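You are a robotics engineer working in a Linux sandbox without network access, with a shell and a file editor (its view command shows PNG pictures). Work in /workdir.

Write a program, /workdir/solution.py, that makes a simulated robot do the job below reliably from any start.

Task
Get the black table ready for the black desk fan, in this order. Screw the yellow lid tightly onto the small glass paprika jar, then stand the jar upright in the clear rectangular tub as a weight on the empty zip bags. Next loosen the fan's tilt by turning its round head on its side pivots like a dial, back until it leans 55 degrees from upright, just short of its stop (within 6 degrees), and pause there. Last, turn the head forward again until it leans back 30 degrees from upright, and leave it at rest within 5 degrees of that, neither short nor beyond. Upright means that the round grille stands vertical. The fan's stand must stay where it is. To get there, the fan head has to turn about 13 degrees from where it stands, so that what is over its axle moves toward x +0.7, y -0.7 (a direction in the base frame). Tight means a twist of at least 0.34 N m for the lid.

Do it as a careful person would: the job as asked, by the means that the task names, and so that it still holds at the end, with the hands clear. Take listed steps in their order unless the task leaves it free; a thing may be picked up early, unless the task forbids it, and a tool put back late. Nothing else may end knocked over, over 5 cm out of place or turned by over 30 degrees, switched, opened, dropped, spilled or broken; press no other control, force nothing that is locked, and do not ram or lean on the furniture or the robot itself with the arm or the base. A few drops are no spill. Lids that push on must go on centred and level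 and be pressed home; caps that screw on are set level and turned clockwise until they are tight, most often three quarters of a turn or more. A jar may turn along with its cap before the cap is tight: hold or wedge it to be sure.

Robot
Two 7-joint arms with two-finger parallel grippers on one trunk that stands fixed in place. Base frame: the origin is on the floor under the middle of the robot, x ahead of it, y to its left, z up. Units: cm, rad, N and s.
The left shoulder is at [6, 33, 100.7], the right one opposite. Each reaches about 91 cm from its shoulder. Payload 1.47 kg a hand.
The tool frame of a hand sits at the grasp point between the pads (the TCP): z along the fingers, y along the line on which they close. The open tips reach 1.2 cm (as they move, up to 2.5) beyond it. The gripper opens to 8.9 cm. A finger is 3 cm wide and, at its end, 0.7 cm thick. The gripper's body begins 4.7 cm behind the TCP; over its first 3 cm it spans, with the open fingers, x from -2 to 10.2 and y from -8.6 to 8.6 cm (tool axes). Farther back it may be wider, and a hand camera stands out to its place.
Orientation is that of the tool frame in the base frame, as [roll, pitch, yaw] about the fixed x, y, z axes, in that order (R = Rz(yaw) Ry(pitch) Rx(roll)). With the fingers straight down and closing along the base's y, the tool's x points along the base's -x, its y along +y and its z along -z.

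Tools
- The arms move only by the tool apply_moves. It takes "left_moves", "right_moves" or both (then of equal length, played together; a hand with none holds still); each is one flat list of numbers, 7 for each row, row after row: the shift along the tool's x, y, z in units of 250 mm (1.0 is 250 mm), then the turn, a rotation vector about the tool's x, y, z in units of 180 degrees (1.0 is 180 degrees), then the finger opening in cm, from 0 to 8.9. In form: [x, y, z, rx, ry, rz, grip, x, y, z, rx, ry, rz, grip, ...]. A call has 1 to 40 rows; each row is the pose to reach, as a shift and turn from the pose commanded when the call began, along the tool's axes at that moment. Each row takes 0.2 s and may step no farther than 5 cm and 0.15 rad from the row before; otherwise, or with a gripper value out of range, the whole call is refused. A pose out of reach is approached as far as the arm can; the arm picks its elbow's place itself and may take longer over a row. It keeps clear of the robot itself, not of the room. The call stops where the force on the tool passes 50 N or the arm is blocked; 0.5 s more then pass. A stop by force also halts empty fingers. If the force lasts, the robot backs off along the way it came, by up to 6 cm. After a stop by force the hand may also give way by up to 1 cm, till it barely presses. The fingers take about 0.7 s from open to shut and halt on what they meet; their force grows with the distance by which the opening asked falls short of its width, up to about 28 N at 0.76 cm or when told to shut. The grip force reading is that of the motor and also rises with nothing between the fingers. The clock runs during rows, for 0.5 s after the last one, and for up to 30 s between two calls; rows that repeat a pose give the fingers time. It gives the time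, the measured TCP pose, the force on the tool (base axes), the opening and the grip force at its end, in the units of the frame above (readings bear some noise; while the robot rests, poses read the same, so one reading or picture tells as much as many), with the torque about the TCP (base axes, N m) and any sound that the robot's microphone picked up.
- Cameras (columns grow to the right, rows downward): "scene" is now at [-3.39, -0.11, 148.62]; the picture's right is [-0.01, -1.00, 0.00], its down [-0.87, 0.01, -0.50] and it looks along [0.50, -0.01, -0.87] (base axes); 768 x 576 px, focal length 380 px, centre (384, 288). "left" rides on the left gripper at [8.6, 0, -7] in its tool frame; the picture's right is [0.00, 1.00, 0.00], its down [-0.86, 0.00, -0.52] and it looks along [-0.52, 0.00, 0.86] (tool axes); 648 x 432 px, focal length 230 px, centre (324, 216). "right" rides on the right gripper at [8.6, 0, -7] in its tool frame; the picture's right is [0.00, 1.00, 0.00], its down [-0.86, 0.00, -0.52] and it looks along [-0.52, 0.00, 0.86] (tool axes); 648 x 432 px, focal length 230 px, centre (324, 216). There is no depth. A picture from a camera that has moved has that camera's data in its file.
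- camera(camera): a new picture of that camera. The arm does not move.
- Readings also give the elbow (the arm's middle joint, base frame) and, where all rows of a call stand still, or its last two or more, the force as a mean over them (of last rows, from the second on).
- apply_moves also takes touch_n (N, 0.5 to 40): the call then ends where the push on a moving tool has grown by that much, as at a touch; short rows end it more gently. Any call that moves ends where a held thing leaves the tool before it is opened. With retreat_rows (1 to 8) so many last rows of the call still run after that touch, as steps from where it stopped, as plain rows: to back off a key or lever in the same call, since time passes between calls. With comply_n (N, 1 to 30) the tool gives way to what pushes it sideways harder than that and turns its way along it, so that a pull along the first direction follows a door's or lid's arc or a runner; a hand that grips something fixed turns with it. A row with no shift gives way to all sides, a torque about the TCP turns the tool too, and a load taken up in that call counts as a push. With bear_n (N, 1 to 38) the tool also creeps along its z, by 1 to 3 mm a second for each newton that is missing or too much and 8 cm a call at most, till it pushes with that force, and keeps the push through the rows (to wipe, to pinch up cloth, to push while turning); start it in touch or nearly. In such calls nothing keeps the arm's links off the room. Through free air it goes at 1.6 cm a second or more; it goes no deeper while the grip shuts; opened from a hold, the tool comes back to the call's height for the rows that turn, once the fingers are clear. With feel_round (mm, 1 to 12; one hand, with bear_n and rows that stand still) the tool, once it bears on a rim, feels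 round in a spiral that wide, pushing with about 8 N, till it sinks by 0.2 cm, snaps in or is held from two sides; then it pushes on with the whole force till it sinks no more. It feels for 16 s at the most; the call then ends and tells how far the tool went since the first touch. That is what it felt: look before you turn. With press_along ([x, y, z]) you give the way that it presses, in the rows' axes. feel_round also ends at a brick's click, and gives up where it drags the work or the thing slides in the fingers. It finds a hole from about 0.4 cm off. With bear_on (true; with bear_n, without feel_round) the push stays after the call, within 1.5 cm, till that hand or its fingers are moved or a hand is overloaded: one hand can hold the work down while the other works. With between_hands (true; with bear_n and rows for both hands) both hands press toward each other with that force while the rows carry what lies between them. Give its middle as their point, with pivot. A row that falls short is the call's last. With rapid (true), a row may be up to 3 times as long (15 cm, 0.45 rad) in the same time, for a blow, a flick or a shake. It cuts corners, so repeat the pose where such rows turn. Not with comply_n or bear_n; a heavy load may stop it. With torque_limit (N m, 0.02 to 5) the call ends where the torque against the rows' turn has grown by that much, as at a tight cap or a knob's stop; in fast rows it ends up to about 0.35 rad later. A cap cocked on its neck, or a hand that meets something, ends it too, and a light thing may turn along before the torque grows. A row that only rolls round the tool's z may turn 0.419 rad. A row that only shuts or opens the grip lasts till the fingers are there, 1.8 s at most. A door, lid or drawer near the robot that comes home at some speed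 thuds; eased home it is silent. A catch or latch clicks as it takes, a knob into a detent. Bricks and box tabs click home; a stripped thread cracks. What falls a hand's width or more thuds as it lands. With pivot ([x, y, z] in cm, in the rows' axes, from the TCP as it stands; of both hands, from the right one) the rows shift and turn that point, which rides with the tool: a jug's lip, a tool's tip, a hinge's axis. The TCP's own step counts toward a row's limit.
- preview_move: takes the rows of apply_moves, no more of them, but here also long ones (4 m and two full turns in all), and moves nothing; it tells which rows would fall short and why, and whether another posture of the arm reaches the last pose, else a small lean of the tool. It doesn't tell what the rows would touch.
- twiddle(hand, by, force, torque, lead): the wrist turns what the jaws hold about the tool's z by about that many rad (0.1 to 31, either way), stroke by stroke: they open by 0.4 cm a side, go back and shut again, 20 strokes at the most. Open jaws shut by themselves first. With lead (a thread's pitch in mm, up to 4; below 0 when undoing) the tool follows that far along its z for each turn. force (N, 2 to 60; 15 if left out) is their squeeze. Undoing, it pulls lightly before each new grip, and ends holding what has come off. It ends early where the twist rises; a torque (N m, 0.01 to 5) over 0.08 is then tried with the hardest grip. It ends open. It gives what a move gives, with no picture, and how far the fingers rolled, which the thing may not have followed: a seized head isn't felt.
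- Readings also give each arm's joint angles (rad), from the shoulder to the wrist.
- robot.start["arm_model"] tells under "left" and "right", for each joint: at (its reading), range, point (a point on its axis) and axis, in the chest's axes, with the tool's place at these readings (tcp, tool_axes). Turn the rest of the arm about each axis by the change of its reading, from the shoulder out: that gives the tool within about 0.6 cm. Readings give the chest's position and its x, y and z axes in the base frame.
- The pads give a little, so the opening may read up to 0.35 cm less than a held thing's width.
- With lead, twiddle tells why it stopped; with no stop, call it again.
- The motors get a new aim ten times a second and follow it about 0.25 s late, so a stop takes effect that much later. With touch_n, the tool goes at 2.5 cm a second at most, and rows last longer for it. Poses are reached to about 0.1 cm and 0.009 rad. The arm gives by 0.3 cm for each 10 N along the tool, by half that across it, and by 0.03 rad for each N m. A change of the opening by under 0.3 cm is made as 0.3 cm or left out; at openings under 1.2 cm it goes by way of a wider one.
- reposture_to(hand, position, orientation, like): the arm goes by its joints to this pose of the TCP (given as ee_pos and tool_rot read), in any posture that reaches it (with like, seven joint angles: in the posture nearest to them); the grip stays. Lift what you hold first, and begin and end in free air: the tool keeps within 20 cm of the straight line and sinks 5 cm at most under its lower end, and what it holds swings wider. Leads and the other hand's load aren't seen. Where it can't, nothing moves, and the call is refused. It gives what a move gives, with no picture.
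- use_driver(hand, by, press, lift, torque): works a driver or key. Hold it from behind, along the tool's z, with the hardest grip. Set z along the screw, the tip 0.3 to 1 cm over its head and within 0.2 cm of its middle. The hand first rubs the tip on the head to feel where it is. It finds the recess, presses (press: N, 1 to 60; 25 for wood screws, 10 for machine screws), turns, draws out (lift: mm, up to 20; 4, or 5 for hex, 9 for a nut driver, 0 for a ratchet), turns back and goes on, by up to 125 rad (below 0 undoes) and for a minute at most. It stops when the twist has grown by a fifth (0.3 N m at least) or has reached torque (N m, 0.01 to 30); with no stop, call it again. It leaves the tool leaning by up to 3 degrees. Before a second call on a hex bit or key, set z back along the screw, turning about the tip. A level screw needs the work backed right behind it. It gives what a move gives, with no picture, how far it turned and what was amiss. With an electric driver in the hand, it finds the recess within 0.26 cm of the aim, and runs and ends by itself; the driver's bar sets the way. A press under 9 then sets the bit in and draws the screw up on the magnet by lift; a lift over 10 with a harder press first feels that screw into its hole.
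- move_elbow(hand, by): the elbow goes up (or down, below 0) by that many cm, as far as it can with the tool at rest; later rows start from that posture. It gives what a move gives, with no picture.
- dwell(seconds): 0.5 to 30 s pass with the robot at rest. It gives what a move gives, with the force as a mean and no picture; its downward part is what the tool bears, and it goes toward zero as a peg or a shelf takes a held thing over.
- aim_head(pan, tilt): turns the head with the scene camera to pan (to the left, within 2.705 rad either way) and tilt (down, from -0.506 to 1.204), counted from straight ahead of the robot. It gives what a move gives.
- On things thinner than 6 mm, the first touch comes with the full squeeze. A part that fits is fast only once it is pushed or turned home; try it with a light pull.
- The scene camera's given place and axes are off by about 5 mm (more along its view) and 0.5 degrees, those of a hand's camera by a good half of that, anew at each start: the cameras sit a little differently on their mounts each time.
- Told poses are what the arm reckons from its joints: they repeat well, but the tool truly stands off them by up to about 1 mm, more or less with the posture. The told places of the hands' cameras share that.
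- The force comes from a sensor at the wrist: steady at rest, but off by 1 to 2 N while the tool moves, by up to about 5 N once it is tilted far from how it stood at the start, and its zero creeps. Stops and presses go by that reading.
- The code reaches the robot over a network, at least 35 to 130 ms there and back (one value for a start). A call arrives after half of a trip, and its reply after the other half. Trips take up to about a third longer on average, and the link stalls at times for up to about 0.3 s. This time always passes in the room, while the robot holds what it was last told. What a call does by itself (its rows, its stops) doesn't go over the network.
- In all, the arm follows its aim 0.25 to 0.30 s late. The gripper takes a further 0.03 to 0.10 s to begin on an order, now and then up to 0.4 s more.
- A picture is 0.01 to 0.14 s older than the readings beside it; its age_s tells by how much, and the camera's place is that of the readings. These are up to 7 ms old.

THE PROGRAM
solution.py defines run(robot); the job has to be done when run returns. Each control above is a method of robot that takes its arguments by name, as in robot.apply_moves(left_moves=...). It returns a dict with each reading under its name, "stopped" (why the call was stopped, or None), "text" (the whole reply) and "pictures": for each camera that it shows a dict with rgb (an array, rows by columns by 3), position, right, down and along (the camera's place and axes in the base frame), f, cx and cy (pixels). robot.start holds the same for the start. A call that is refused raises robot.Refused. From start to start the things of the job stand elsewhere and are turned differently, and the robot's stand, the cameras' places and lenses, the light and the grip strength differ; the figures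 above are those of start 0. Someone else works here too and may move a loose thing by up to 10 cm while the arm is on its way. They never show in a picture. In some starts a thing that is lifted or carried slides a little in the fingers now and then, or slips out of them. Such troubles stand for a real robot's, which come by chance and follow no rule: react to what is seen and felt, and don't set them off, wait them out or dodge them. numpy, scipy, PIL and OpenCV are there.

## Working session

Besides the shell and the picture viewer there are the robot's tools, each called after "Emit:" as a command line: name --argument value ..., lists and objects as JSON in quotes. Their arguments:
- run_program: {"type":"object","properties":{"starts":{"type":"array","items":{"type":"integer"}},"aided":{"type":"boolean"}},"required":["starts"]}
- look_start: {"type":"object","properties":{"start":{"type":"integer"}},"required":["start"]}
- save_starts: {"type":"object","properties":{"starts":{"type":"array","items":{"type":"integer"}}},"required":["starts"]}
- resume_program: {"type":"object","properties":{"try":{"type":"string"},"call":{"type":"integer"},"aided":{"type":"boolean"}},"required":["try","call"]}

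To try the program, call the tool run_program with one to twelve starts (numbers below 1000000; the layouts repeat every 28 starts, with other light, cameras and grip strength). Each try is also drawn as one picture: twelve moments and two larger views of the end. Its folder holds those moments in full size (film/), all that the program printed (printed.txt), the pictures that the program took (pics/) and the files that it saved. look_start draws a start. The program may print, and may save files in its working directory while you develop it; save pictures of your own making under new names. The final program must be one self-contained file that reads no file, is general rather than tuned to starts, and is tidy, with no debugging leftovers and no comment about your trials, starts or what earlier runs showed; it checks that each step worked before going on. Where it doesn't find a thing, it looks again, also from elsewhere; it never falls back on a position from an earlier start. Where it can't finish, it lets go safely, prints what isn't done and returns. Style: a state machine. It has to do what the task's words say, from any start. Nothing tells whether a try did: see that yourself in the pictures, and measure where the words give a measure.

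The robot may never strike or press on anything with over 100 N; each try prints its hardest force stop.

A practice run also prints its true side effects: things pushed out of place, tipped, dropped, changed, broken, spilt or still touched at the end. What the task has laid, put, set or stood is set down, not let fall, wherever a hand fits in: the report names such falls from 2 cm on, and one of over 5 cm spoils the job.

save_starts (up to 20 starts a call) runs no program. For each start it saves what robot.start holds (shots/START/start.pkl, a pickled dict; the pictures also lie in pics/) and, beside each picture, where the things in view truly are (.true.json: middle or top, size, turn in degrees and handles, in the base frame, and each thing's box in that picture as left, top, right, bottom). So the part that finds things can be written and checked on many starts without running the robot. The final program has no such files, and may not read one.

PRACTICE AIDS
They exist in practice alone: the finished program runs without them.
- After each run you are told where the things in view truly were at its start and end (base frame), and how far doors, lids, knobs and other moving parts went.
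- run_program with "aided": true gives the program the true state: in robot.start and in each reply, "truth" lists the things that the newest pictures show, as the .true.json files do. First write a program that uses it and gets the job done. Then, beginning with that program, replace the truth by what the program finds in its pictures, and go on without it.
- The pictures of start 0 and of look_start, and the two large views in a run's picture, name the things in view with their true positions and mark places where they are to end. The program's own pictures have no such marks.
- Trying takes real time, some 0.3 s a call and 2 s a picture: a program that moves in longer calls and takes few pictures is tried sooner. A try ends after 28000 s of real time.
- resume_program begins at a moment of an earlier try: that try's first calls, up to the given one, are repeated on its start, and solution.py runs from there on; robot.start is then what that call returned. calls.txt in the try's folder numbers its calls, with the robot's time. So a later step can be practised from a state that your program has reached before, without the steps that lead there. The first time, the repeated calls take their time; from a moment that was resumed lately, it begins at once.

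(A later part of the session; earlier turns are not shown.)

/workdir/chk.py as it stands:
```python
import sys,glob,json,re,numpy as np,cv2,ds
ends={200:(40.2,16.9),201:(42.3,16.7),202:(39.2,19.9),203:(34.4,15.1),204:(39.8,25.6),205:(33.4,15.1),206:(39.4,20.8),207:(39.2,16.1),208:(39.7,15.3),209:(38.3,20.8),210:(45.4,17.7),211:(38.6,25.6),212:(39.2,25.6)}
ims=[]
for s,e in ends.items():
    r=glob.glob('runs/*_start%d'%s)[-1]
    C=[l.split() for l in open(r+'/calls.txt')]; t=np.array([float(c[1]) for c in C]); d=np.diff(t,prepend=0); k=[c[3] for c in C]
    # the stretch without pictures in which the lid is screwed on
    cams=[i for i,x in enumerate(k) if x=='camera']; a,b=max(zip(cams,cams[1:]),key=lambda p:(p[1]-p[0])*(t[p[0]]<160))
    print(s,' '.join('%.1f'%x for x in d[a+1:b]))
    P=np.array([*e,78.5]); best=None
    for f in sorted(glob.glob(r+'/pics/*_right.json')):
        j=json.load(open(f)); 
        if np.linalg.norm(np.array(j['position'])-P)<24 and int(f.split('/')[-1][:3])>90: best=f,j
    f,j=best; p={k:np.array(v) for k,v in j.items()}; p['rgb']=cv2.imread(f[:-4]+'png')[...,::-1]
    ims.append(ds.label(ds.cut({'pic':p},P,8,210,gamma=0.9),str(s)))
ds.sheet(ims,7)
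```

```bash
cd /workdir && sed -i 's/^ends=.*/ends={213:(39.8,16.0),214:(39.1,16.1),215:(43.3,20.9),216:(35.1,21.6),217:(33.2,26.4),218:(40.2,20.8),219:(44.8,21.7),220:(45.3,9.4),221:(44.1,15.3),222:(42.3,18.5),223:(35.3,20.8),224:(40.9,10.5)}/; s/ds.sheet(ims,7)/ds.sheet(ims,6)/' chk.py && python chk.py && for s in 215 221; do echo -n "$s: "; awk '{c=substr($4,1,1); if($4=="aim_head")c="h"; if($4=="camera")c="C"; printf "%s",c}' runs/034_start$s/calls.txt; echo; done; md5sum solution.py runs/034_start224/solution.py; grep -n 'open(\|import\|note\|truth' solution.py
```

```text
213 3.3 1.5 2.8 0.9 1.6 3.2 1.5 2.7 0.9 1.7 3.1 1.9 2.7 0.9 1.1 2.5 1.1 2.1 1.9 0.9 0.9 0.9 0.9 0.9 0.9 0.9 1.1 1.1 0.9 1.1 1.1 1.5 1.6 2.0 3.5 2.7
214 3.1 1.8 2.7 1.0 3.0 2.3 2.6 1.7 3.2 1.8 2.6 1.6 2.5 1.0 2.0 1.0 0.9 0.8 0.9 0.8 0.8 0.8 1.1 1.0 0.8 1.0 1.0 1.2 2.3 5.0 3.4 2.6
215 3.1 1.5 2.6 1.3 3.0 1.5 2.7 0.8 1.3 3.1 1.4 2.7 0.9 1.0 2.6 1.0 2.1 1.0 0.9 0.9 0.8 0.9 0.8 0.9 0.8 0.9 0.9 0.8 0.9 1.0 0.9 0.8 0.9 1.1 1.0 0.9 1.0 1.1 1.4 1.6 3.7 3.4 2.7
216 3.1 2.5 2.6 0.9 1.8 3.0 1.9 2.7 0.8 1.6 3.1 1.5 2.6 1.8 2.6 1.0 2.1 1.8 0.8 0.9 0.9 0.8 0.9 0.8 0.9 1.3 1.1 0.9 1.0 1.1 1.4 2.2 5.4 3.5 2.8
217 3.1 1.4 2.6 1.7 2.9 1.8 2.6 1.7 3.0 2.0 2.6 0.8 1.7 2.4 1.0 2.0 1.1 0.8 0.8 0.7 0.8 0.8 0.7 1.0 1.0 0.8 0.9 1.2 1.1 2.2 4.4 4.1 2.6
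218 3.1 1.4 2.7 1.2 3.1 1.4 2.7 1.0 3.1 1.4 2.6 0.9 1.6 2.5 1.1 2.0 1.6 0.9 0.8 0.9 0.8 0.8 0.9 1.0 1.1 0.8 1.0 1.2 1.2 1.6 2.6 3.5 2.6
219 3.1 1.8 2.7 0.8 1.8 3.0 1.9 2.6 0.8 1.6 3.0 1.5 2.6 0.9 1.8 2.4 1.1 2.0 1.2 0.9 0.8 0.8 0.9 0.8 0.9 1.0 1.2 0.8 1.1 1.0 1.4 2.2 5.2 3.4 2.6
220 3.1 1.4 2.6 1.8 3.0 1.5 2.6 0.8 1.0 3.0 1.5 2.6 1.0 2.5 1.3 2.0 1.7 0.9 0.8 0.8 0.8 0.8 0.8 0.9 0.8 0.8 0.8 1.0 1.0 0.9 1.0 1.0 1.2 1.6 2.6 3.4 2.7
221 3.0 1.5 2.6 0.8 1.2 3.0 1.4 2.6 0.8 1.6 3.0 1.4 2.6 0.8 1.8 2.5 1.0 2.0 1.6 0.8 0.8 0.8 0.8 0.8 0.8 1.1 1.0 0.8 1.2 1.0 1.3 1.4 4.0 3.4 2.6
222 3.1 1.5 2.7 1.7 3.1 1.6 2.7 1.0 3.1 1.9 2.8 1.8 2.5 1.1 2.0 1.3 0.8 0.9 0.8 0.8 0.9 0.8 1.3 1.0 0.9 1.0 1.2 1.3 1.5 4.7 3.4 2.7
223 3.1 1.5 2.6 0.8 1.0 3.0 1.5 2.6 1.7 3.0 1.9 2.6 1.6 2.5 1.0 2.0 1.2 0.9 0.8 0.8 0.8 0.8 0.8 0.9 0.8 0.8 1.0 1.0 0.8 1.0 1.2 1.2 2.2 4.8 3.4 2.6
224 3.1 2.4 2.6 0.9 1.8 3.1 1.5 2.6 0.9 1.8 3.1 1.5 2.7 0.8 1.9 2.5 1.1 2.1 1.0 0.9 0.9 0.9 0.8 0.9 0.9 1.0 1.1 0.9 1.2 1.1 1.5 2.2 4.5 3.5 2.7
215: rrhCaCaCaCaCaCaCaaCaCaCaamaCaCaaCaapaCaCaCaaCaaCaaaaaaaaaaaaaaaaaaaaaaaaaaaaaaaaaaaaaaaaaarCaCaCaaaaCaaaaaaCarCaCaCaCaaadaaaaaaaaaaaaaaCaCaCadaaaaaadaaaaaaaaaaaaaaaaaaaaraaCaCaCarC
221: rrhCaCaCaCaCaCaCaaCaCaCaamaCaCaaCaapaCaCaCaaCaaCaaaaaaaaaaaaaaaaaaaaaaaaaaaaaaaaaarCaCaCaaaaCaaaaaaCarCaCaCaCaaadaaaaaaaaaaaaaaCaCaCadaaaaaadaaaaaaaaaaaaaaaaaaaraaCaCaCaaaaaaadaaaaaaaaaaaraaCaCaCarC
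f1b307fbe245fcaeebb71f0c5acd2cbc  solution.py
f1b307fbe245fcaeebb71f0c5acd2cbc  runs/034_start224/solution.py
5:import math
6:from collections import Counter
7:from dataclasses import dataclass
8:from itertools import product
10:import cv2
11:import numpy as np
12:from scipy.ndimage import maximum_filter
13:from scipy.spatial.transform import Rotation
```

View /workdir/v/a.png

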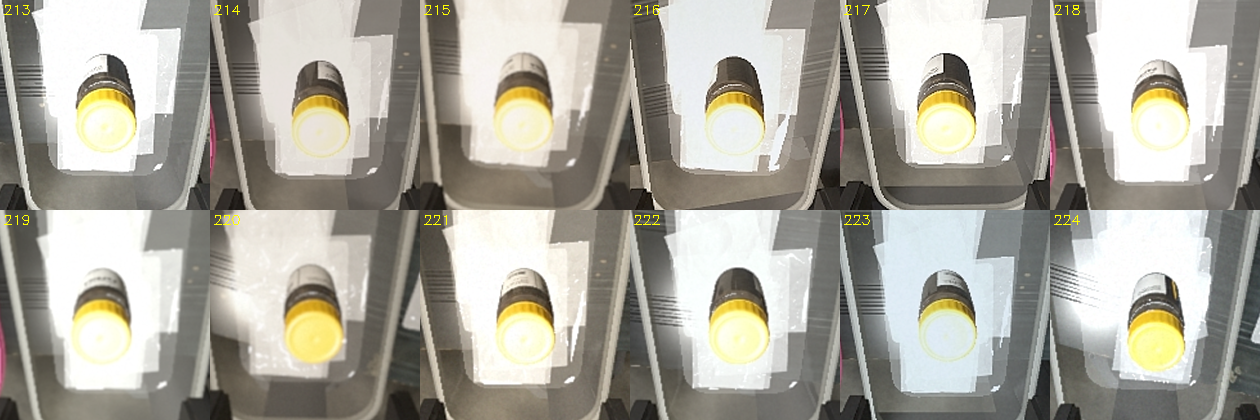

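```bash
cd /workdir && for r in runs/03[234]_start2*; do n=$(grep -c dwell $r/calls.txt); [ $n -ne 3 ] && echo "$r dwells=$n"; done; grep -v 'All done' runs/03[234]_start2*/printed.txt | cut -c1-150; grep -l 'All done' runs/03[234]_start2*/printed.txt | wc -l
```

```text
runs/033_start201 dwells=4
runs/033_start202 dwells=4
runs/034_start221 dwells=4
runs/033_start201/printed.txt:carry_jar: the jar has slid in the fingers
runs/033_start203/printed.txt:carry_jar: the right hand was stopped: stopped in row 5 (right hand): the held thing left the tool; the commanded pose i
runs/033_start206/printed.txt:carry_jar: the jar has slid in the fingers
25
```

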